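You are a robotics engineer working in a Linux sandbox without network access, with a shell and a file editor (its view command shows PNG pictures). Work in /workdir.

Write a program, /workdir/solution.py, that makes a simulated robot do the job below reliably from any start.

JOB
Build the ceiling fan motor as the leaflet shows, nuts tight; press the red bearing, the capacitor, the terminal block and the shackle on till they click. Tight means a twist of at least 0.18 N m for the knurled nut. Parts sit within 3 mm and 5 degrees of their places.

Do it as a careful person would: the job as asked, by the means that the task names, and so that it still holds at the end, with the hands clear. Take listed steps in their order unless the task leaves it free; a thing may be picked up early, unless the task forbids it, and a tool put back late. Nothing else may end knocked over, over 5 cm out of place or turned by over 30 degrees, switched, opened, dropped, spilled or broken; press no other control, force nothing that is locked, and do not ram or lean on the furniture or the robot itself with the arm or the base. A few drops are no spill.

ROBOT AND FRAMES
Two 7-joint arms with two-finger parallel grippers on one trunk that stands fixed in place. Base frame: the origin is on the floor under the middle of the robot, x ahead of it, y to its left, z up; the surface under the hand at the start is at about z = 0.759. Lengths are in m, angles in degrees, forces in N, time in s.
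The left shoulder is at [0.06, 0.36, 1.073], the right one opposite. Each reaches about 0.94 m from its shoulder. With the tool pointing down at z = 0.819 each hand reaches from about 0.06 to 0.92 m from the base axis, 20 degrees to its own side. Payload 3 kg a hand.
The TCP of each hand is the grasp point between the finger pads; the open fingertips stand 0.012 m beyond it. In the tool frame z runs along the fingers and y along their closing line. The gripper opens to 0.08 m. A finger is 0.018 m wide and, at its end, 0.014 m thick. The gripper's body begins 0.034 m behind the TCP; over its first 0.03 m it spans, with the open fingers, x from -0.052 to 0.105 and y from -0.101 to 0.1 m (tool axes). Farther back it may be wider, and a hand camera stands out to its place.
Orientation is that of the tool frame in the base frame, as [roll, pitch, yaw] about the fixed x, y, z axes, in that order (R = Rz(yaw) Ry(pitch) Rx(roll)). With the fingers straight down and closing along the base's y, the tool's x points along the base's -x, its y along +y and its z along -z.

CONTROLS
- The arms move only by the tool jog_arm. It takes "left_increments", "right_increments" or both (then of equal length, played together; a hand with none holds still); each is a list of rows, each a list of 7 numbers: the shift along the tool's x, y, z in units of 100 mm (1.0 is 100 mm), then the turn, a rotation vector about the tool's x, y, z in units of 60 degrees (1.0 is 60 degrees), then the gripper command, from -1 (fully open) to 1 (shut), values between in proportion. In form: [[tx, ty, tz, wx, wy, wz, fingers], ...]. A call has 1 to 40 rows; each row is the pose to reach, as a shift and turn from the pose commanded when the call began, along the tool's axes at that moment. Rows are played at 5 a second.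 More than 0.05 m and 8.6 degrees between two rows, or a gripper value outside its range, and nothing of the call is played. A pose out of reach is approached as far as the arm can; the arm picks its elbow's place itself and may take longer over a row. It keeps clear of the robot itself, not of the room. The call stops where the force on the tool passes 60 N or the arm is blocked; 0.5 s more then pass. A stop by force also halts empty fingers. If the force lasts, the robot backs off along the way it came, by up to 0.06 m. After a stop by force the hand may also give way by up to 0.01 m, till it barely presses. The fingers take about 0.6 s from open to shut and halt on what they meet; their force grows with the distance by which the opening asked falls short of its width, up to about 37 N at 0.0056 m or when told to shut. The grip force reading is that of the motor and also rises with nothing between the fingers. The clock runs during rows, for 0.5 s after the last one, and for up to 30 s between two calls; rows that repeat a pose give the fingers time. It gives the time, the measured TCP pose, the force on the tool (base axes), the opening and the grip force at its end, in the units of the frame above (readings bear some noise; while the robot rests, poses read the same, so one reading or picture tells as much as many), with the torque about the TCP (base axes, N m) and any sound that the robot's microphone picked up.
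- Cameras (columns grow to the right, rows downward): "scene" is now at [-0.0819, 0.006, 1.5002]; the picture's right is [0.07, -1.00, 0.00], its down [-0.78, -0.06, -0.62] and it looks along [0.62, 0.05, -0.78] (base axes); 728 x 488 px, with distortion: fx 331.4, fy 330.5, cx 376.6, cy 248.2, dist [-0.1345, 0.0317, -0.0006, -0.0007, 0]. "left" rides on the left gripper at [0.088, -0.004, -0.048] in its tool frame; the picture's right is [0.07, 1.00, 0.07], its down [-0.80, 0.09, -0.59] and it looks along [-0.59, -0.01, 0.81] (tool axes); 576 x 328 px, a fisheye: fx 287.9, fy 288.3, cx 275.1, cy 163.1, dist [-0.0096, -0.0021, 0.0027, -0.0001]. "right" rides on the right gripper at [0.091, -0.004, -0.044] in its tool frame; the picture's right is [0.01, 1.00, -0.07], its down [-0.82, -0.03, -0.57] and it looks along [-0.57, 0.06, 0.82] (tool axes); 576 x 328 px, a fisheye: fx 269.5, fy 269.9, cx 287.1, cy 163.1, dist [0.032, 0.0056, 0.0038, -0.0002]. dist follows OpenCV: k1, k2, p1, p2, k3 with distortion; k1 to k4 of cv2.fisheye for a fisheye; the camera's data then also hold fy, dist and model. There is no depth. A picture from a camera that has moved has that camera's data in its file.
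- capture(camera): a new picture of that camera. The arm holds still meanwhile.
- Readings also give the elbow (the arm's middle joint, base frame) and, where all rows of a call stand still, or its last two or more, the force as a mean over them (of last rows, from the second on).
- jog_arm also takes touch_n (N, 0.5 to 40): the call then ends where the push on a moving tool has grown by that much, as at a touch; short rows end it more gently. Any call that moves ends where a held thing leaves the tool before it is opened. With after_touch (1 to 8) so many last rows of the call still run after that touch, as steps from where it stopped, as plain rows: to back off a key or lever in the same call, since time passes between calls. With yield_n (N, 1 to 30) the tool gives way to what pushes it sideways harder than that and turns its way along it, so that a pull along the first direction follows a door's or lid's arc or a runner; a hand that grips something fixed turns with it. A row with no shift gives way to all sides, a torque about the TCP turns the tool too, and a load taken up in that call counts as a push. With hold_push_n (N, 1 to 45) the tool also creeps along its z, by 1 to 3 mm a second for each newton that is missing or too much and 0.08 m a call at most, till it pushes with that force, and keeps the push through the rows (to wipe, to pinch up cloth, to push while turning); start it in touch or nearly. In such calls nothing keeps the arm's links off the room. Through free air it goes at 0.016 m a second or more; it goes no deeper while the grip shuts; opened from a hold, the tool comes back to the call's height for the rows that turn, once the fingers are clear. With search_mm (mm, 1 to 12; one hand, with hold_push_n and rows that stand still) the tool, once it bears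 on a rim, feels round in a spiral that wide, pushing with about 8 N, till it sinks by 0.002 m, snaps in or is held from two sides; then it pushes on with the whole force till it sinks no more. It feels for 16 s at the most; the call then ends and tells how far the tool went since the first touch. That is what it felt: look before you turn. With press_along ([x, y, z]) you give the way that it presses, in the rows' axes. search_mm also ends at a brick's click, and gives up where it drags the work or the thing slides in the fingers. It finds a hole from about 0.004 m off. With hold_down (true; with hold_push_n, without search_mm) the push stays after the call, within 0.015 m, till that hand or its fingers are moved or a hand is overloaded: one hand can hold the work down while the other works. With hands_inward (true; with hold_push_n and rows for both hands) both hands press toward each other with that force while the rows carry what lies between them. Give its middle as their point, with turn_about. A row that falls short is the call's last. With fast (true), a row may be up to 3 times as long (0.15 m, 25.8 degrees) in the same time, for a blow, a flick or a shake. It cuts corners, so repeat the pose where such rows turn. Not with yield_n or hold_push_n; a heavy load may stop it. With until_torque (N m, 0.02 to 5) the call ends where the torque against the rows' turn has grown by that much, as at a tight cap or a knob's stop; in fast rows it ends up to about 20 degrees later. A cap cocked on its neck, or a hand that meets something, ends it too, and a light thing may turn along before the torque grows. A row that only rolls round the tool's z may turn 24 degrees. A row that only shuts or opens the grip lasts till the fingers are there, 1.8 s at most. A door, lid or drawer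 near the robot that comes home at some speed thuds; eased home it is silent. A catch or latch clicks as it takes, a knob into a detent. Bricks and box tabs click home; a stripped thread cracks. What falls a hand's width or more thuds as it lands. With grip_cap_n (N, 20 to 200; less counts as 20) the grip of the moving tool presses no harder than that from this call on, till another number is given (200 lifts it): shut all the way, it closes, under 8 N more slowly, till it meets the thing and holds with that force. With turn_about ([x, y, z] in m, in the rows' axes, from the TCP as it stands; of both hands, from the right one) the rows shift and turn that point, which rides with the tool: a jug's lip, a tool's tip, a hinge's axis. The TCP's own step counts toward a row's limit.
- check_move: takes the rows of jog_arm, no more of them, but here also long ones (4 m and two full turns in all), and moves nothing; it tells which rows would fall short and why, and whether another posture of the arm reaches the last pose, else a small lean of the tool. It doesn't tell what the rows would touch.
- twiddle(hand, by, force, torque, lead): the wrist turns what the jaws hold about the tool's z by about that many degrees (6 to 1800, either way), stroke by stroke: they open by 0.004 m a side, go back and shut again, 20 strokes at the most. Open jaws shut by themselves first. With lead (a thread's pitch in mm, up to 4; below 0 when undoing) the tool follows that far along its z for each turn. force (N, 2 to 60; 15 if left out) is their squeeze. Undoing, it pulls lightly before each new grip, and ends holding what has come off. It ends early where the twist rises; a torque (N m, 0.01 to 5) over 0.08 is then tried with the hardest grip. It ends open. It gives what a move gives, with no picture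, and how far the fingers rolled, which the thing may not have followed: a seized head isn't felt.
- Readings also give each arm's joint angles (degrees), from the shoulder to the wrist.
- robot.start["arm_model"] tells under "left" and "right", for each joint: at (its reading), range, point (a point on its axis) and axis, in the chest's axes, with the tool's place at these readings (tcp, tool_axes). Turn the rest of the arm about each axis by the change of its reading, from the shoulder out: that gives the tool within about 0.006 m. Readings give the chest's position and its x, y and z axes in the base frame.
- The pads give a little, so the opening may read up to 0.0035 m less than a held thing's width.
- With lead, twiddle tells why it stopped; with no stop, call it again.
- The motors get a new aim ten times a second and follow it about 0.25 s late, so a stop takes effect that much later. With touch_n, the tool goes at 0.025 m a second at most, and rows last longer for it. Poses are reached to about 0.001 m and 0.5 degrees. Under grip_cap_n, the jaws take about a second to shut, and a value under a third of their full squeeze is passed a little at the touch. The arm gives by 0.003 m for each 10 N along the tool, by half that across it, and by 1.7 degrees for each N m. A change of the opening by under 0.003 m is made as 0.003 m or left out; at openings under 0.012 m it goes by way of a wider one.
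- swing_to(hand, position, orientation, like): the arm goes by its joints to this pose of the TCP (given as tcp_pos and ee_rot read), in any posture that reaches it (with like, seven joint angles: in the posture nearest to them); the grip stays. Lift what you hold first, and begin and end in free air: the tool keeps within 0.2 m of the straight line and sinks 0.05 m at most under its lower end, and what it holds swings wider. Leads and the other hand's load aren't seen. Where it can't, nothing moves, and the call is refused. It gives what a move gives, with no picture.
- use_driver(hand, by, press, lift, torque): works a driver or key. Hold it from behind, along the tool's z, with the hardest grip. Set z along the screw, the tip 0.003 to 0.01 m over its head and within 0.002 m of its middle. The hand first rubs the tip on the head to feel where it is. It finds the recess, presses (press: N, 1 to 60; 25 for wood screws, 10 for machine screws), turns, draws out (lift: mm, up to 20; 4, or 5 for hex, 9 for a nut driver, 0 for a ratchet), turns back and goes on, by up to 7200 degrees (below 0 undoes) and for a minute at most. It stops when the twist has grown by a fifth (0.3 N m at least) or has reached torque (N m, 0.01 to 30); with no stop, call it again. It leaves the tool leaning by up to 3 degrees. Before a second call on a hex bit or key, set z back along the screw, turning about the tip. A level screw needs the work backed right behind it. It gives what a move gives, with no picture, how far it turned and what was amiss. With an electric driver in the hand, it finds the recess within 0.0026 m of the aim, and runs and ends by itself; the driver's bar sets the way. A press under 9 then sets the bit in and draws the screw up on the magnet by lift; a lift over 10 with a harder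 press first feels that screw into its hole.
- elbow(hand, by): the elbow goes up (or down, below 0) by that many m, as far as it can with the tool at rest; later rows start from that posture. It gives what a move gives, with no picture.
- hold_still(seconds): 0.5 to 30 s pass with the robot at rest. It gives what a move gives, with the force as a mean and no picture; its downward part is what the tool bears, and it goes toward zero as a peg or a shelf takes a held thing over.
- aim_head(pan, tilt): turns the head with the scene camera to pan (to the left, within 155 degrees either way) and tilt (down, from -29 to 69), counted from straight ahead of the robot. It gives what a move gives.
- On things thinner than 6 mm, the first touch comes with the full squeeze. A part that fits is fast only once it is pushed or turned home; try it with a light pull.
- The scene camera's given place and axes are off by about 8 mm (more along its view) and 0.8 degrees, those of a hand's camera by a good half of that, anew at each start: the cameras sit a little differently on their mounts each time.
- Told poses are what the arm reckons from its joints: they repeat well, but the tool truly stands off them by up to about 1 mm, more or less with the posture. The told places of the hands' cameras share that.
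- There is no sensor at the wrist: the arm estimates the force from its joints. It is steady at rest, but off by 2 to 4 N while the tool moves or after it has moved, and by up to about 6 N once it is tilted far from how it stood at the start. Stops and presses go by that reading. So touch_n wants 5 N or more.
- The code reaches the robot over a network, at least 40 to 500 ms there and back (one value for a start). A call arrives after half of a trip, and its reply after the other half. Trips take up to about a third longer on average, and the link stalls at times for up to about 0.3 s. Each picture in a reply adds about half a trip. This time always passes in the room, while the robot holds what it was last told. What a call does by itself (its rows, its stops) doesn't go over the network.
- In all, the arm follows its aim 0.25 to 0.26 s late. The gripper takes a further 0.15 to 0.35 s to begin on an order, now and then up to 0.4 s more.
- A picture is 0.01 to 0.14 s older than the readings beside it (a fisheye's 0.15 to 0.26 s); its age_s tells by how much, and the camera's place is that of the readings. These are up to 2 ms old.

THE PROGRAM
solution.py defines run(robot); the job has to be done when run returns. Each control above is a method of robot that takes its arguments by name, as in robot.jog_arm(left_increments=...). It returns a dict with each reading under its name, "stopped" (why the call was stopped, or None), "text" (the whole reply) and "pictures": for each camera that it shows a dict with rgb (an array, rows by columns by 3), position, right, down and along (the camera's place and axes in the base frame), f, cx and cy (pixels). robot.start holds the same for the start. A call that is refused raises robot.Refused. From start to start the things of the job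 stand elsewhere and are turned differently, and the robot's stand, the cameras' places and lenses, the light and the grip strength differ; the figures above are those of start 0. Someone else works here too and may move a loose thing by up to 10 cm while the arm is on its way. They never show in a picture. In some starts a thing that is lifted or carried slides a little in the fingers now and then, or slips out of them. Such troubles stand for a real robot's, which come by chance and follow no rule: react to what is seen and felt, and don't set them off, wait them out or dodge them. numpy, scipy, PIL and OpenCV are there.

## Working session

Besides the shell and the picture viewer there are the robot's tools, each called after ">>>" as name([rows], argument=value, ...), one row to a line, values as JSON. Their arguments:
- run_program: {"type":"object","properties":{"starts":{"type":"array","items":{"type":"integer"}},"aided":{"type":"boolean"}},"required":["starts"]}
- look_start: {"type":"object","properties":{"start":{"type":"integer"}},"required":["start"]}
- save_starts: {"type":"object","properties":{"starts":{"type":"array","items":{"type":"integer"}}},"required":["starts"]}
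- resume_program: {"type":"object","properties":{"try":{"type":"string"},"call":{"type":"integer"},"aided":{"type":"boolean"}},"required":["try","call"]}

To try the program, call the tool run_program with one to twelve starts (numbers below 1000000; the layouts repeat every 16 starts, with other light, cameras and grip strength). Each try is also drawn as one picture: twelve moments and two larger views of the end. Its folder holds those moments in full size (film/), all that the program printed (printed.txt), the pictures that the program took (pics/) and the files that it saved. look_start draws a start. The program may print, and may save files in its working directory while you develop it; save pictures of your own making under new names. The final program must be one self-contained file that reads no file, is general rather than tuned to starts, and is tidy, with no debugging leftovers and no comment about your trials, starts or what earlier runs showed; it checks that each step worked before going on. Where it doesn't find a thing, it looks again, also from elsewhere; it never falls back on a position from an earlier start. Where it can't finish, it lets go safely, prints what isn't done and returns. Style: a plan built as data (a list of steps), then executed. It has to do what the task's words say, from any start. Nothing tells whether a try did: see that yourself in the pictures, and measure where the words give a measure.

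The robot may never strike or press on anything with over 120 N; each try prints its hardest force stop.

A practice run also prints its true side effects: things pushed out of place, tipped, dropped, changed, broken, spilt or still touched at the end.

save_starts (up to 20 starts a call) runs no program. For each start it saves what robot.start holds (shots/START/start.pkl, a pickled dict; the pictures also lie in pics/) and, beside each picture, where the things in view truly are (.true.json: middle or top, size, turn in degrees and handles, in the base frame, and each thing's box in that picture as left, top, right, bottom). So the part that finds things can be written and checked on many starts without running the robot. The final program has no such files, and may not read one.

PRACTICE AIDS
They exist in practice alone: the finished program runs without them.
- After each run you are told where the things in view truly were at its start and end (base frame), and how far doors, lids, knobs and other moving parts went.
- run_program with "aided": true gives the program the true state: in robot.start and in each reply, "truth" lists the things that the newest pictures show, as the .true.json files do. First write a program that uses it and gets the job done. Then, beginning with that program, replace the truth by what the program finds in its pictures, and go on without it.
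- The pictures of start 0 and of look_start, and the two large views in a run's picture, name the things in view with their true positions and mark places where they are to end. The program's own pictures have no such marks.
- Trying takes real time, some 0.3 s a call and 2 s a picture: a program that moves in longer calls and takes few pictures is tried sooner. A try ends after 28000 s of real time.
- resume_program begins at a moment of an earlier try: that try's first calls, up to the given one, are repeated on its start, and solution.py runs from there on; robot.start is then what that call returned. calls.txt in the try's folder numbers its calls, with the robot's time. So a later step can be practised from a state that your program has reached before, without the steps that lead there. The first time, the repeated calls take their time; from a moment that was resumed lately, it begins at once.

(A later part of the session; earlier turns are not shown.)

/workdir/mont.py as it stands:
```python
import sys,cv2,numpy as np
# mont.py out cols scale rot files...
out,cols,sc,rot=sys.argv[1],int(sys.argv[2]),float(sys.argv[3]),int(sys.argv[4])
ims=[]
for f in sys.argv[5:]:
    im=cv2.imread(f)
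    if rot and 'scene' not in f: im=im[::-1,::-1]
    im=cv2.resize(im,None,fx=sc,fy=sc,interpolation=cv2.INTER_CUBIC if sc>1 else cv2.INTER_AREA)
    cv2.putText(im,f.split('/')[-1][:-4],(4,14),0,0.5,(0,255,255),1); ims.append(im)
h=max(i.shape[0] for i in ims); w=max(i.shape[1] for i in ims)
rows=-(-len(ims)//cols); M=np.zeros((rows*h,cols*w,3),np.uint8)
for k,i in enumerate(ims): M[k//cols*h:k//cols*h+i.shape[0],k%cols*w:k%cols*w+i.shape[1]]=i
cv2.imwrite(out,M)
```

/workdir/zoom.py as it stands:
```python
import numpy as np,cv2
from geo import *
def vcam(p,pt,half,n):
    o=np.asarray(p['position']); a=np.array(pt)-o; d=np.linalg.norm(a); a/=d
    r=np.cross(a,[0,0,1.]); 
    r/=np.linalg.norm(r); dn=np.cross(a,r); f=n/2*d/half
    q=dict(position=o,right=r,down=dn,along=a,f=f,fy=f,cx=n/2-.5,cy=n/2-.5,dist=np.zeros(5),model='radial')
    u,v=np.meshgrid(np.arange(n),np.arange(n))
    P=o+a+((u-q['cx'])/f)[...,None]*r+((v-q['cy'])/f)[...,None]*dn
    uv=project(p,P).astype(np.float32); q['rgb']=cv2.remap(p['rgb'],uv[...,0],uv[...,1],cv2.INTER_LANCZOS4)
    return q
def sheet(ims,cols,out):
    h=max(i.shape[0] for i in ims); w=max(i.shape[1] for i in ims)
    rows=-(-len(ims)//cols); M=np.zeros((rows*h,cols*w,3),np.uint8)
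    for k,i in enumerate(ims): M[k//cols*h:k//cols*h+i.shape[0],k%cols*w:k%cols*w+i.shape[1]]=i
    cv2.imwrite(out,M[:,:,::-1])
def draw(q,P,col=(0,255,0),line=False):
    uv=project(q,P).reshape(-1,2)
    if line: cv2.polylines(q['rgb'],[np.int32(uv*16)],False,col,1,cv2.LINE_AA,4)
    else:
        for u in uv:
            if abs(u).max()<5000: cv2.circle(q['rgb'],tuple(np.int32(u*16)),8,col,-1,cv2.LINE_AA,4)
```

View /workdir/v/a.png

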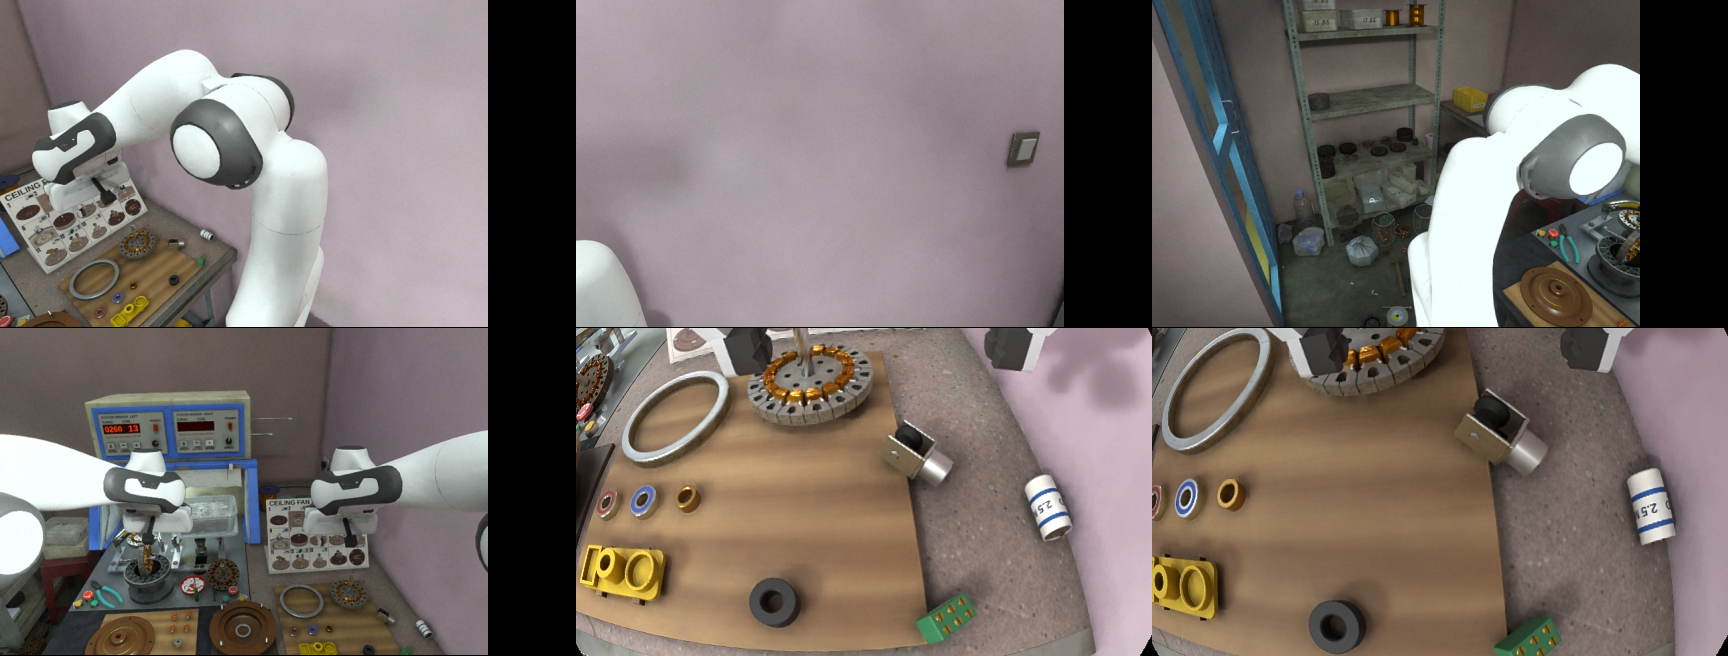

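View /workdir/v/b.png

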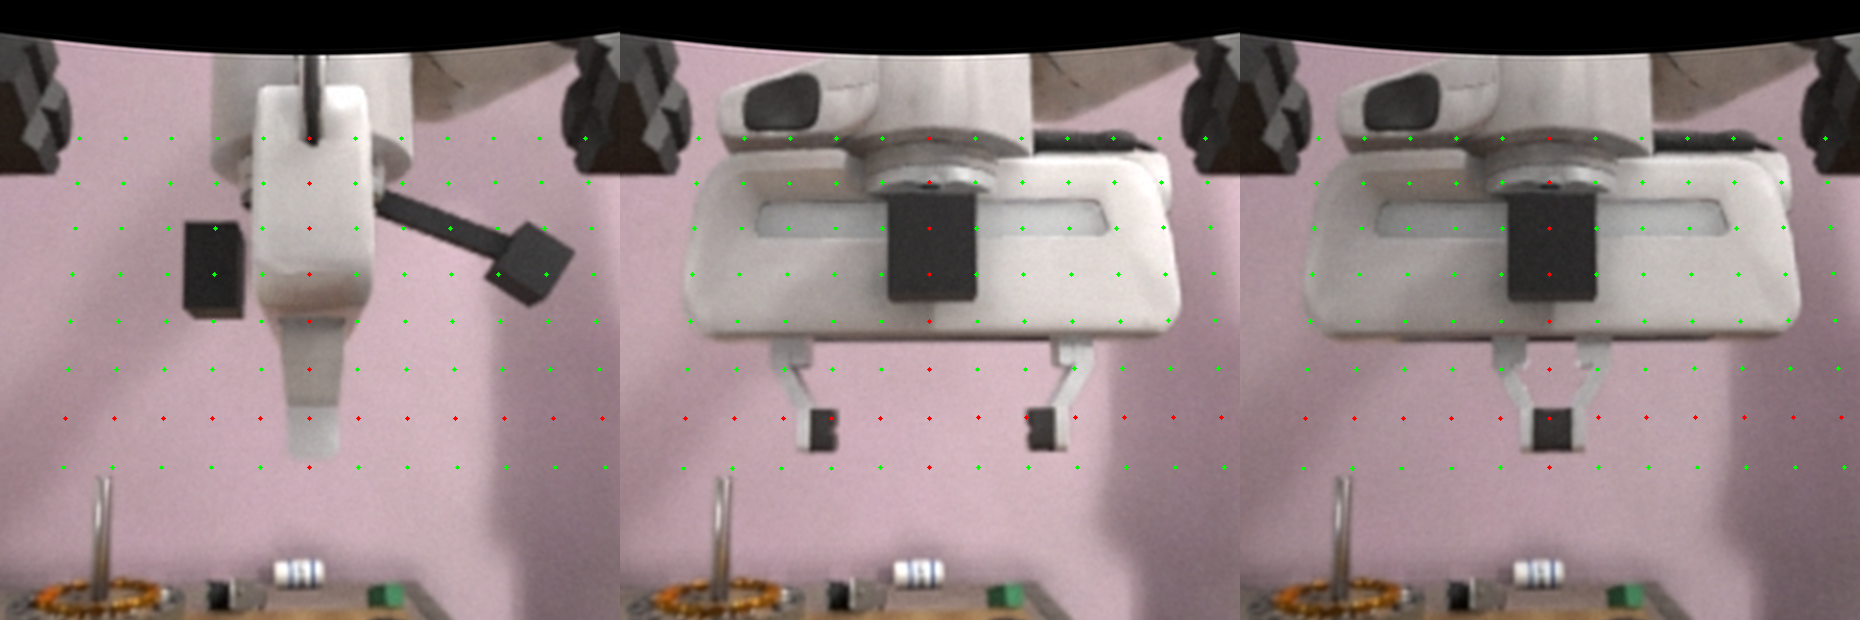

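```bash
cd /workdir; cat > src/a_head.py <<'E'
"""Builds the ceiling fan motor in the order of its leaflet.

Both hand cameras are calibrated on the spot. Every part is then found by fitting a
small solid model of it to the pictures, taken with a grasp that clears its neighbours,
stood upright if need be, put in its place by sight and touch, and checked there.

Lengths are in metres and angles in degrees. The bench frame has its origin in the
middle of the lower housing's flange, x pointing away from the robot and z up.
"""
import itertools
from dataclasses import dataclass, field
from functools import cached_property

import cv2
import numpy as np
from scipy.ndimage import maximum_filter
from scipy.optimize import least_squares
from scipy.spatial.transform import Rotation

MM = 1e-3
X, Y, Z = np.eye(3)


class Trouble(Exception):
    """An action did not work; its step may be tried again."""


# ------------------------------------------------------------------------- geometry

def unit(v):
    return v / (np.linalg.norm(v, axis=-1, keepdims=True) + 1e-12)


def turn(axis, degrees):
    """Matrix of a turn about a unit axis."""
    return cv2.Rodrigues(np.asarray(axis, float) * np.radians(degrees))[0]


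def turn_vector(rot):
    """Axis times angle of a rotation matrix."""
    return Rotation.from_matrix(rot).as_rotvec(degrees=True)


def angle_between(a, b):
    return np.degrees(np.arctan2(np.linalg.norm(np.cross(a, b)), np.dot(a, b)))


def turn_onto(a, b):
    """The shortest turn that takes direction a to direction b."""
    return turn(unit(np.cross(a, b)), angle_between(a, b))


def wrap(angle, period=360.0):
    return (angle + period / 2) % period - period / 2


def heading(v):
    return np.degrees(np.arctan2(v[1], v[0]))


def spokes(count):
    """Unit vectors spread evenly round the z axis."""
    angles = 2 * np.pi * np.arange(count) / count
    return np.c_[np.cos(angles), np.sin(angles), np.zeros(count)]


class Pose:
    """A rigid transform."""

    def __init__(self, pos=(0, 0, 0), rot=None):
        self.pos = np.array(pos, float)
        self.rot = np.eye(3) if rot is None else np.array(rot, float)

    def __matmul__(self, other):
        return Pose(self.apply(other.pos), self.rot @ other.rot)

    def inverse(self):
        return Pose(-self.pos @ self.rot, self.rot.T)

    def apply(self, points):
        return np.asarray(points) @ self.rot.T + self.pos

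    def local(self, points):
        return (np.asarray(points) - self.pos) @ self.rot

    def shifted(self, by):
        return Pose(self.pos + by, self.rot)

    def turned(self, rot):
        return Pose(self.pos, rot @ self.rot)

    def at_height(self, z):
        return self.shifted((z - self.pos[2]) * Z)

    @property
    def axis(self):
        return self.rot[:, 2]

    @property
    def tilt(self):
        return angle_between(self.axis, Z)

    @property
    def yaw(self):
        return heading(self.rot[:, 0])


E
cat > src/c_picture.py <<'E'
# ------------------------------------------------------------------------- pictures

class Picture:
    """A hand camera's picture, with the camera's and the tool's pose."""

    def __init__(self, data, mount_error, tool, gap):
        self.rgb = np.ascontiguousarray(data["rgb"], dtype=np.uint8)
        axes = np.column_stack([data["right"], data["down"], data["along"]])
        self.told = Pose(data["position"], Rotation.from_matrix(axes).as_matrix())
        self.pose = self.told @ mount_error
        self.focal = np.array([data["f"], data.get("fy", data["f"])])
        self.centre = np.array([data["cx"], data["cy"]])
        self.dist = np.asarray(data["dist"], float)
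        self.tool, self.gap = tool, gap

    def _stretch(self, angle):
        a, k = angle * angle, self.dist
        return 1 + a * (k[0] + a * (k[1] + a * (k[2] + a * k[3])))

    def project(self, points):
        """Pixels of base-frame points, by the fisheye model."""
        c = self.pose.local(points)
        radius = np.hypot(c[..., 0], c[..., 1]) + 1e-12
        angle = np.minimum(np.arctan2(radius, c[..., 2]), 1.6)
        return c[..., :2] * (angle * self._stretch(angle) / radius)[..., None] * self.focal + self.centre

    def bearings(self, pixels):
        """Unit directions of pixels, in the camera's axes."""
        flat = (np.asarray(pixels, float) - self.centre) / self.focal
        radius = angle = np.linalg.norm(flat, axis=-1, keepdims=True) + 1e-12
        for _ in range(10):
            angle = radius / self._stretch(np.minimum(angle, 1.4))
        return np.concatenate([flat / radius * np.sin(angle), np.cos(angle)], -1)


def find_mount_error(pictures):
    """The pose of a camera relative to its told pose, from features seen in several pictures."""
    sift, matcher = cv2.SIFT_create(900, contrastThreshold=0.015), cv2.BFMatcher()
    features = []
    for picture in pictures:
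        points, codes = sift.detectAndCompute(cv2.cvtColor(picture.rgb, cv2.COLOR_RGB2GRAY), None)
        features.append((picture.bearings(np.array([p.pt for p in points]) - 0.25), codes))
    index, bearings = [], []
    for i, j in itertools.combinations(range(len(pictures)), 2):
        for best, second in matcher.knnMatch(features[i][1], features[j][1], k=2):
            a, b = features[i][0][best.queryIdx], features[j][0][best.trainIdx]
            rides_along = np.linalg.norm(a - b) < 0.01
            if best.distance < 0.75 * second.distance and not rides_along:
                index.append((i, j))
                bearings.append((a, b))
    index, bearings = np.array(index), np.array(bearings)
    rots = np.array([p.told.rot for p in pictures])[index]
    places = np.array([p.told.pos for p in pictures])[index]

    def as_pose(x):
        return Pose(x[:3], cv2.Rodrigues(x[3:])[0])

    def misses(x):
        """How far the two rays of each match pass each other, in about pixels."""
        error = as_pose(x)
        rays = np.einsum("nkij,nkj->nki", rots, bearings @ error.rot.T)
        base = np.diff(places + rots @ error.pos, axis=1)
        scale = np.sqrt((np.cross(rays, base) ** 2).sum((1, 2)))
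        return (np.cross(rays[:, 0], rays[:, 1]) * base[:, 0]).sum(1) / scale * pictures[0].focal[0]

    x = np.zeros(6)
    for limit, softness in ((20, 3), (4, 0.7), (1.2, 0.3)):
        good = np.abs(misses(x)) < limit
        x = least_squares(lambda v: misses(v)[good], x, loss="cauchy", f_scale=softness, x_scale=0.01).x
    print("calibration", good.sum(), len(good), np.median(np.abs(misses(x)[good])).round(3), (x[:3] / MM).round(2), np.degrees(x[3:]).round(3))  # DEV
    if good.sum() < 100:
        raise Trouble("too few features to calibrate the camera")
    return as_pose(x)


E
cat > src/e_arm.py <<'E'
# ------------------------------------------------------------------------- arms

DOWN = np.diag([-1.0, 1.0, -1.0])  # fingers down, the camera on the robot's side
WIDEST = 80 * MM
FINGERTIP = 12 * MM  # beyond the TCP
PALM = 34 * MM  # behind the TCP


class Kinematics:
    """Forward and inverse kinematics of one arm, with its elbow kept upright."""

    def __init__(self, model, chest):
        self.rest = np.array(model["at"])
        self.limits = np.array(model["range"])
        self.points = chest.apply(model["point"])
        self.axes = unit(np.array(model["axis"]) @ chest.rot.T)
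        self.tool = chest @ Pose(model["tcp"], Rotation.from_matrix(np.transpose(model["tool_axes"])).as_matrix())

    def forward(self, angles):
        """The tool's pose, and a point and the direction of each joint's axis."""
        moved, points, axes = Pose(), [], []
        for point, axis, change in zip(self.points, self.axes, angles - self.rest):
            points.append(moved.apply(point))
            axes.append(moved.rot @ axis)
            rot = turn(axis, change)
            moved = moved @ Pose(point - rot @ point, rot)
        return moved @ self.tool, np.array(points), np.array(axes)

    def solve(self, goal):
        """Joint angles for a tool pose, or None where it cannot be reached with ease."""
        angles, free = np.array([0.0, 10, 0, 120, 0, 60, 0]), [0, 1, 3, 4, 5, 6]
        roll_middle = self.limits[6].mean()
        for count in range(60):
            tool, points, axes = self.forward(angles)
            if count == 0:
                roll = turn_vector(turn_onto(goal.axis, tool.axis) @ goal.rot @ tool.rot.T)
                angles[6] += roll @ axes[6]
                continue
            error = np.r_[goal.pos - tool.pos, 0.2 * np.radians(turn_vector(goal.rot @ tool.rot.T))]
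            if np.linalg.norm(error) < 0.3 * MM:
                angles[6] = roll_middle + wrap(angles[6] - roll_middle)
                margin = np.minimum(angles - self.limits[:, 0], self.limits[:, 1] - angles)
                return angles if margin.min() > 8 and angles[5] > 8 else None
            jacobian = np.c_[np.cross(axes, tool.pos - points), 0.2 * axes][free].T
            step = np.degrees(np.linalg.solve(jacobian.T @ jacobian + 1e-5 * np.eye(6), jacobian.T @ error))
            angles[free] += step * min(1, 15 / np.abs(step).max())
        return None


class Arm:
    """One arm with its gripper and hand camera."""

    def __init__(self, robot, side):
        start = robot.start
        self.robot, self.side = robot, side
        self.inward = 1 if side == "right" else -1
        chest = Pose(start["chest position"], np.transpose(start["chest axes"]))
        self.kinematics = Kinematics(start["arm_model"][side], chest)
        self.mount_error = Pose()
        self._read(start)
        self.aim, self.opening = self.pose, WIDEST
        self.told_mount = self.pose.inverse() @ self._picture(start).told

    def _read(self, reply):
        def reading(name):
            return np.array(reply[f"{self.side}_{name}"], float)

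        self.pose = Pose(reading("tcp_pos"), Rotation.from_euler("xyz", reading("ee_rot"), degrees=True).as_matrix())
        self.force, self.torque = reading("force"), reading("wrist_torque")
        self.gap, self.angles = float(reading("finger_gap")), reading("joint angles")
        self.stopped = reply["stopped"]
        self.reply = reply

    def _picture(self, reply):
        return Picture(reply["pictures"][self.side], self.mount_error, self.pose, self.gap)

    @property
    def mount(self):
        """The camera's pose in the tool frame."""
        return self.told_mount @ self.mount_error

    def look(self):
        return self._picture(self.robot.capture(camera=self.side))

    def follow(self, poses, **options):
        """Plays poses as rows; tells whether all were played."""
        grip = float(np.clip(1 - 2 * self.opening / WIDEST, -1, 1))
        while poses:
            rows = []
            for pose in poses[:40]:
                step = self.aim.inverse() @ pose
                swing = turn_vector(step.rot)
                if np.linalg.norm(swing) > 150:
                    break
                rows.append([*(step.pos * 10).tolist(), *(swing / 60).tolist(), grip])
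            self._read(self.robot.jog_arm(**{f"{self.side}_increments": rows}, **options))
            self.aim, poses = poses[len(rows) - 1], poses[len(rows):]
            lag = self.aim.inverse() @ self.pose
            fell_short = np.linalg.norm(lag.pos) > 16 * MM or np.linalg.norm(turn_vector(lag.rot)) > 3
            if self.stopped or fell_short or "hold_push_n" in options:
                self.aim = self.pose
                return not (self.stopped or fell_short)
        return True

    def move(self, goal, stride=40 * MM, **options):
        """Goes straight to a pose and settles there."""
        return self.follow(line(self.aim, goal, stride) + [goal], **options)

    def swing(self, goal):
        """Goes to a pose by the joints, into the upright-elbow posture."""
        angles = self.kinematics.solve(goal)
        if angles is None:
            raise Trouble("a pose is out of reach")
        euler = Rotation.from_matrix(goal.rot).as_euler("xyz", degrees=True)
        self._read(self.robot.swing_to(hand=self.side, position=goal.pos.tolist(),
                                       orientation=euler.tolist(), like=angles.tolist()))
        self.aim = self.pose if self.stopped else goal


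def line(start, goal, stride, swing=7.5):
    """Evenly spaced poses from just after start to goal."""
    shift, spin = goal.pos - start.pos, turn_vector(goal.rot @ start.rot.T)
    count = int(max(1, np.ceil(np.linalg.norm(shift) / stride), np.ceil(np.linalg.norm(spin) / swing)))
    return [start.shifted(shift * k / count).turned(turn(spin, k / count)) for k in range(1, count + 1)]


E
cat > src/survey.py <<'E'
import pickle
def run(robot):
    R,L=Arm(robot,'right'),Arm(robot,'left'); out={'truth':{}}
    t=[t for t in robot.start['truth'] if t['name']=='rotor ring'][0]
    rot=turn(Z,t['yaw']+90); B=Pose(np.array(t['centre'])+rot@[-.1165,.2113,.034],rot); out['B']=(B.pos,B.rot); out['pics']=[]
    def view(A,tag,pt,yaw,tilt,dist,off=0):
        r=B.rot@turn(Z,yaw)@turn(Y,tilt)@DOWN
        g=Pose(B.apply(pt)-r@A.mount.apply(dist*turn(X,off)@Z),r)
        try: A.swing(g)
        except (Trouble,robot.Refused) as e: print(tag,pt,yaw,e); return
        e=A.pose.pos-g.pos
        if A.stopped or np.linalg.norm(e)>.002: print(tag,A.stopped,e)
        A.move(g)
        o=robot.capture(camera=A.side)
        for t in o['truth']: out['truth'][(t['name'],tuple(t['centre']))]=t
        out['pics'].append(dict(tag=tag,side=A.side,data=o['pictures'][A.side],tool=(A.pose.pos,A.pose.rot),gap=A.gap,q=A.angles,t=A.reply['t'],truth=o['truth']))
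    L.swing(Pose([.47,.36,1.0],DOWN))
    for A in (R,L):
        for yaw,tilt,d in ((0,0,.30),(0,30,.22),(-55,0,.19),(0,0,.17),(60,25,.21),(110,0,.18),(170,0,.2),(120,25,.26)):
            view(A,'cal',[0,0,-.01],yaw*A.inward,tilt,d)
        if A is R:
            A.move(A.aim.at_height(1.0))
            for pt in ([0,-.24,-.04],[.12,-.3,-.04],[.02,-.42,-.04],[-.07,-.42,-.04]): view(A,'wide',pt,0,15,.27)
            view(A,'wide',[-.02,-.48,-.04],-50,5,.25)
            for pt in ([-.04,-.22,-.035],[-.09,-.40,-.035],[-.01,-.40,-.035]): view(A,'near',pt,0,5,.19,8)
            A.move(A.aim.at_height(1.0))
            view(A,'leaflet',[.36,-.33,.06],0,-25,.3)
            A.swing(Pose([.47,-.3,1.0],DOWN))
    A.move(A.aim.at_height(1.0))
    for pt in ([-.1,.06,-.04],[-.08,.2,-.04],[.02,.18,-.04],[-.03,.4,-.03]): view(A,'wide',pt,0,15,.27)
    view(A,'wide',[-.03,.4,-.03],-50,15,.24)
    for pt in ([.04,.19,-.035],[-.08,.17,-.035]): view(A,'near',pt,0,5,.17,8)
    pickle.dump(out,open('survey.pkl','wb'))
E
cat src/a_head.py src/c_picture.py src/e_arm.py src/survey.py > solution.py
python3 -c "
from solution import *
import time
d=pickle.load(open('shots/0/start.pkl','rb'))
class R: start=d
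for p in pickle.load(open('runs/003_start0/views.pkl','rb'))[::4]:
  A=Arm(R,p['hand']); T=A.kinematics.forward(np.array(p['q']))[0]; t=time.time(); q=A.kinematics.solve(Pose(p['tp'],p['tR']))
  print(((T.pos-p['tp'])/MM).round(1),p['q'],None if q is None else q.round(),round(time.time()-t,3))
"
```

```text
[-0.2 -0.1 -0. ] [22.3, -6.9, 21.9, 139.1, 3.4, 47.4, 41.8] [ 44.  -6.   0. 139.  -0.  47.  44.] 0.002
[-0.3  0.2  0.2] [9.5, 7.4, 25.5, 134.2, -5.3, 39.1, -51.2] [ 35.   7.   0. 134.  -0.  39. -55.] 0.001
[-0.1 -0.4 -0.3] [26.9, 9.6, 15.0, 130.5, -4.0, 40.4, 89.9] [ 42.   9.   0. 130.  -0.  40.  87.] 0.001
[0.2 0.1 0.4] [18.3, 0.7, 30.6, 130.6, -0.5, 48.8, 49.2] [ 49.   1.   0. 131.   0.  49.  49.] 0.001
[-0.3 -0.1  0.1] [88.4, 26.5, -45.7, 115.1, 25.3, 48.7, 118.7] None 0.001
[0.3 0.4 0.3] [72.3, 11.9, -29.8, 128.8, 9.5, 41.3, -9.2] [ 43.  10.   0. 129.   1.  41.  -3.] 0.001
[ 0.  -0.1  0.2] [61.5, -21.3, -32.1, 165.2, -19.7, 34.8, 47.6] [ 34. -19.   0. 166.   0.  33.  34.] 0.001
[ 0.  -0.4  0.2] [-94.1, -79.5, 82.1, 145.8, 77.0, 86.1, -56.4] [ -9.  -8.   0. 153.  -0.  36.  -6.] 0.001
[ 0.1 -0.6  0.2] [18.0, -11.9, -31.4, 160.6, -12.5, 30.1, -1.9] [-11. -10.   0. 161.  -0.  29. -11.] 0.001
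[ 0.  -0.4  0. ] [20.9, -38.9, -35.3, 165.6, -30.2, 50.3, 21.9] None 0.001
[-0.3 -0.5  0.2] [46.7, -14.4, -30.3, 163.1, -14.4, 30.0, 89.9] [ 20. -13.   0. 163.   0.  29.  80.] 0.001
[-0.1  0.3 -0.2] [-9.5, -10.5, 0.6, 143.8, 0.2, 46.7, -9.0] [ -9. -10.   0. 144.  -0.  47.  -9.] 0.001
```

>>> run_program(starts=[0,1,2,3], aided=true)

```text
start 0: the program ran to its end; ended at 135 s after 98 calls; force stops 0; side effects: none; picture: runs/005_start0/film.png
truly, at the start (base frame, m): rotor ring middle [0.569, -0.259, 0.776], turned -96.0 degrees; rewound stator middle [0.555, -0.429, 0.828], turned -96.0 degrees; brass spacer middle [0.443, -0.31, 0.773], turned -96.0 degrees; blue sealed bearing middle [0.449, -0.255, 0.773], turned -96.0 degrees; upper motor cover middle [0.51, 0.423, 0.787], turned -36.0 degrees; red fibre washer middle [0.567, 0.161, 0.777], turned 171.0 degrees; red fibre washer middle [0.557, 0.118, 0.777], turned -160.0 degrees; red fibre washer middle [0.52, 0.168, 0.777], turned 171.0 degrees; red fibre washer middle [0.51, 0.12, 0.777], turned -15.0 degrees; black nylon collar middle [0.357, -0.503, 0.771], turned -64.0 degrees; capacitor carrier middle [0.377, -0.243, 0.786], turned -96.0 degrees; red sealed bearing middle [0.455, -0.195, 0.773], turned -96.0 degrees; knurled nut middle [0.409, 0.229, 0.779], turned 176.0 degrees; knurled nut middle [0.355, 0.126, 0.779], turned 67.0 degrees; knurled nut middle [0.367, 0.192, 0.779], turned -47.0 degrees; knurled nut middle [0.368, 0.151, 0.779], turned -144.0 degrees
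truly, at the end (base frame, m): rotor ring middle [0.569, -0.259, 0.776], turned -96.0 degrees; rewound stator middle [0.555, -0.429, 0.828], turned -96.0 degrees; brass spacer middle [0.443, -0.31, 0.773], turned -96.0 degrees; blue sealed bearing middle [0.449, -0.255, 0.773], turned -96.0 degrees; upper motor cover middle [0.51, 0.423, 0.787], turned -36.0 degrees; red fibre washer middle [0.567, 0.161, 0.777], turned 171.0 degrees; red fibre washer middle [0.557, 0.118, 0.777], turned -160.0 degrees; red fibre washer middle [0.52, 0.168, 0.777], turned 171.0 degrees; red fibre washer middle [0.51, 0.12, 0.777], turned -15.0 degrees; black nylon collar middle [0.357, -0.503, 0.771], turned -64.0 degrees; capacitor carrier middle [0.377, -0.243, 0.786], turned -96.0 degrees; red sealed bearing middle [0.455, -0.195, 0.773], turned -96.0 degrees; knurled nut middle [0.409, 0.229, 0.779], turned 176.0 degrees; knurled nut middle [0.355, 0.126, 0.779], turned 67.0 degrees; knurled nut middle [0.367, 0.192, 0.779], turned -47.0 degrees; knurled nut middle [0.368, 0.151, 0.779], turned -144.0 degrees
near [-0.09, -0.4, -0.035] 0 a pose is out of reach

start 1: the program ran to its end; ended at 114 s after 101 calls; force stops 0; side effects: none; picture: runs/005_start1/film.png
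truly, at the start (base frame, m): rotor ring middle [0.698, -0.165, 0.777], turned -92.0 degrees; rewound stator middle [0.696, -0.336, 0.829], turned -92.0 degrees; brass spacer middle [0.577, -0.224, 0.774], turned -92.0 degrees; blue sealed bearing middle [0.578, -0.169, 0.774], turned -92.0 degrees; upper motor cover middle [0.59, 0.433, 0.788], turned -87.0 degrees; red fibre washer middle [0.681, 0.268, 0.779], turned -178.0 degrees; red fibre washer middle [0.688, 0.225, 0.779], turned -171.0 degrees; red fibre washer middle [0.637, 0.265, 0.779], turned -178.0 degrees; red fibre washer middle [0.635, 0.223, 0.779], turned -22.0 degrees; black nylon collar middle [0.469, -0.348, 0.776], turned -173.0 degrees; capacitor carrier middle [0.505, -0.162, 0.787], turned -92.0 degrees; red sealed bearing middle [0.58, -0.109, 0.774], turned -92.0 degrees; knurled nut middle [0.456, 0.184, 0.771], turned -115.0 degrees; knurled nut middle [0.584, 0.214, 0.781], turned 22.0 degrees; knurled nut middle [0.583, 0.273, 0.781], turned -131.0 degrees; knurled nut middle [0.518, 0.203, 0.781], turned 24.0 degrees
truly, at the end (base frame, m): rotor ring middle [0.698, -0.165, 0.777], turned -92.0 degrees; rewound stator middle [0.696, -0.336, 0.829], turned -92.0 degrees; brass spacer middle [0.577, -0.224, 0.774], turned -92.0 degrees; blue sealed bearing middle [0.578, -0.169, 0.774], turned -92.0 degrees; upper motor cover middle [0.59, 0.433, 0.788], turned -87.0 degrees; red fibre washer middle [0.681, 0.268, 0.779], turned -178.0 degrees; red fibre washer middle [0.688, 0.225, 0.779], turned -171.0 degrees; red fibre washer middle [0.637, 0.265, 0.779], turned -178.0 degrees; red fibre washer middle [0.635, 0.223, 0.779], turned -22.0 degrees; black nylon collar middle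 [0.469, -0.348, 0.776], turned -173.0 degrees; capacitor carrier middle [0.505, -0.162, 0.787], turned -92.0 degrees; red sealed bearing middle [0.58, -0.109, 0.774], turned -92.0 degrees; knurled nut middle [0.456, 0.184, 0.771], turned -115.0 degrees; knurled nut middle [0.584, 0.214, 0.781], turned 22.0 degrees; knurled nut middle [0.583, 0.273, 0.781], turned -131.0 degrees; knurled nut middle [0.518, 0.203, 0.781], turned 24.0 degrees

start 2: the program ran to its end; ended at 114 s after 101 calls; force stops 0; side effects: none; picture: runs/005_start2/film.png
truly, at the start (base frame, m): rotor ring middle [0.644, -0.185, 0.776], turned -86.0 degrees; rewound stator middle [0.658, -0.355, 0.828], turned -86.0 degrees; brass spacer middle [0.528, -0.255, 0.773], turned -86.0 degrees; blue sealed bearing middle [0.524, -0.2, 0.773], turned -86.0 degrees; upper motor cover middle [0.479, 0.397, 0.787], turned 138.0 degrees; red fibre washer middle [0.579, 0.251, 0.777], turned 27.0 degrees; red fibre washer middle [0.59, 0.204, 0.777], turned 157.0 degrees; red fibre washer middle [0.535, 0.247, 0.777], turned -175.0 degrees; red fibre washer middle [0.539, 0.202, 0.777], turned -175.0 degrees; black nylon collar middle [0.446, -0.352, 0.775], turned -88.0 degrees; capacitor carrier middle [0.451, -0.2, 0.786], turned -86.0 degrees; red sealed bearing middle [0.521, -0.14, 0.773], turned -86.0 degrees; knurled nut middle [0.475, 0.215, 0.779], turned 100.0 degrees; knurled nut middle [0.377, 0.045, 0.77], turned -76.0 degrees; knurled nut middle [0.413, 0.23, 0.779], turned -124.0 degrees; knurled nut middle [0.394, 0.178, 0.779], turned 98.0 degrees
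truly, at the end (base frame, m): rotor ring middle [0.644, -0.185, 0.776], turned -86.0 degrees; rewound stator middle [0.658, -0.355, 0.828], turned -86.0 degrees; brass spacer middle [0.528, -0.255, 0.773], turned -86.0 degrees; blue sealed bearing middle [0.524, -0.2, 0.773], turned -86.0 degrees; upper motor cover middle [0.479, 0.397, 0.787], turned 138.0 degrees; red fibre washer middle [0.579, 0.251, 0.777], turned 27.0 degrees; red fibre washer middle [0.59, 0.204, 0.777], turned 157.0 degrees; red fibre washer middle [0.535, 0.247, 0.777], turned -175.0 degrees; red fibre washer middle [0.539, 0.202, 0.777], turned -175.0 degrees; black nylon collar middle [0.446, -0.352, 0.775], turned -88.0 degrees; capacitor carrier middle [0.451, -0.2, 0.786], turned -86.0 degrees; red sealed bearing middle [0.521, -0.14, 0.773], turned -86.0 degrees; knurled nut middle [0.475, 0.215, 0.779], turned 100.0 degrees; knurled nut middle [0.377, 0.045, 0.77], turned -76.0 degrees; knurled nut middle [0.413, 0.23, 0.779], turned -124.0 degrees; knurled nut middle [0.394, 0.178, 0.779], turned 98.0 degrees

start 3: the program ran to its end; ended at 114 s after 101 calls; force stops 0; side effects: none; picture: runs/005_start3/film.png
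truly, at the start (base frame, m): rotor ring middle [0.589, -0.202, 0.769], turned -87.0 degrees; rewound stator middle [0.601, -0.373, 0.821], turned -87.0 degrees; brass spacer middle [0.472, -0.272, 0.767], turned -87.0 degrees; blue sealed bearing middle [0.469, -0.217, 0.766], turned -87.0 degrees; upper motor cover middle [0.425, 0.361, 0.781], turned 157.0 degrees; red fibre washer middle [0.54, 0.214, 0.771], turned 180.0 degrees; red fibre washer middle [0.542, 0.168, 0.771], turned 177.0 degrees; red fibre washer middle [0.489, 0.216, 0.771], turned -9.0 degrees; red fibre washer middle [0.491, 0.167, 0.771], turned 180.0 degrees; black nylon collar middle [0.347, -0.41, 0.764], turned 163.0 degrees; capacitor carrier middle [0.396, -0.216, 0.78], turned -87.0 degrees; red sealed bearing middle [0.466, -0.157, 0.766], turned -87.0 degrees; knurled nut middle [0.416, 0.196, 0.773], turned -62.0 degrees; knurled nut middle [0.319, 0.11, 0.764], turned -59.0 degrees; knurled nut middle [0.319, 0.204, 0.773], turned -155.0 degrees; knurled nut middle [0.356, 0.143, 0.773], turned 31.0 degrees
truly, at the end (base frame, m): rotor ring middle [0.589, -0.202, 0.769], turned -87.0 degrees; rewound stator middle [0.601, -0.373, 0.821], turned -87.0 degrees; brass spacer middle [0.472, -0.272, 0.767], turned -87.0 degrees; blue sealed bearing middle [0.469, -0.217, 0.766], turned -87.0 degrees; upper motor cover middle [0.425, 0.361, 0.781], turned 157.0 degrees; red fibre washer middle [0.54, 0.214, 0.771], turned 180.0 degrees; red fibre washer middle [0.542, 0.168, 0.771], turned 177.0 degrees; red fibre washer middle [0.489, 0.216, 0.771], turned -9.0 degrees; red fibre washer middle [0.491, 0.167, 0.771], turned 180.0 degrees; black nylon collar middle [0.347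, -0.41, 0.764], turned 163.0 degrees; capacitor carrier middle [0.396, -0.216, 0.78], turned -87.0 degrees; red sealed bearing middle [0.466, -0.157, 0.766], turned -87.0 degrees; knurled nut middle [0.416, 0.196, 0.773], turned -62.0 degrees; knurled nut middle [0.319, 0.11, 0.764], turned -59.0 degrees; knurled nut middle [0.319, 0.204, 0.773], turned -155.0 degrees; knurled nut middle [0.356, 0.143, 0.773], turned 31.0 degrees
```

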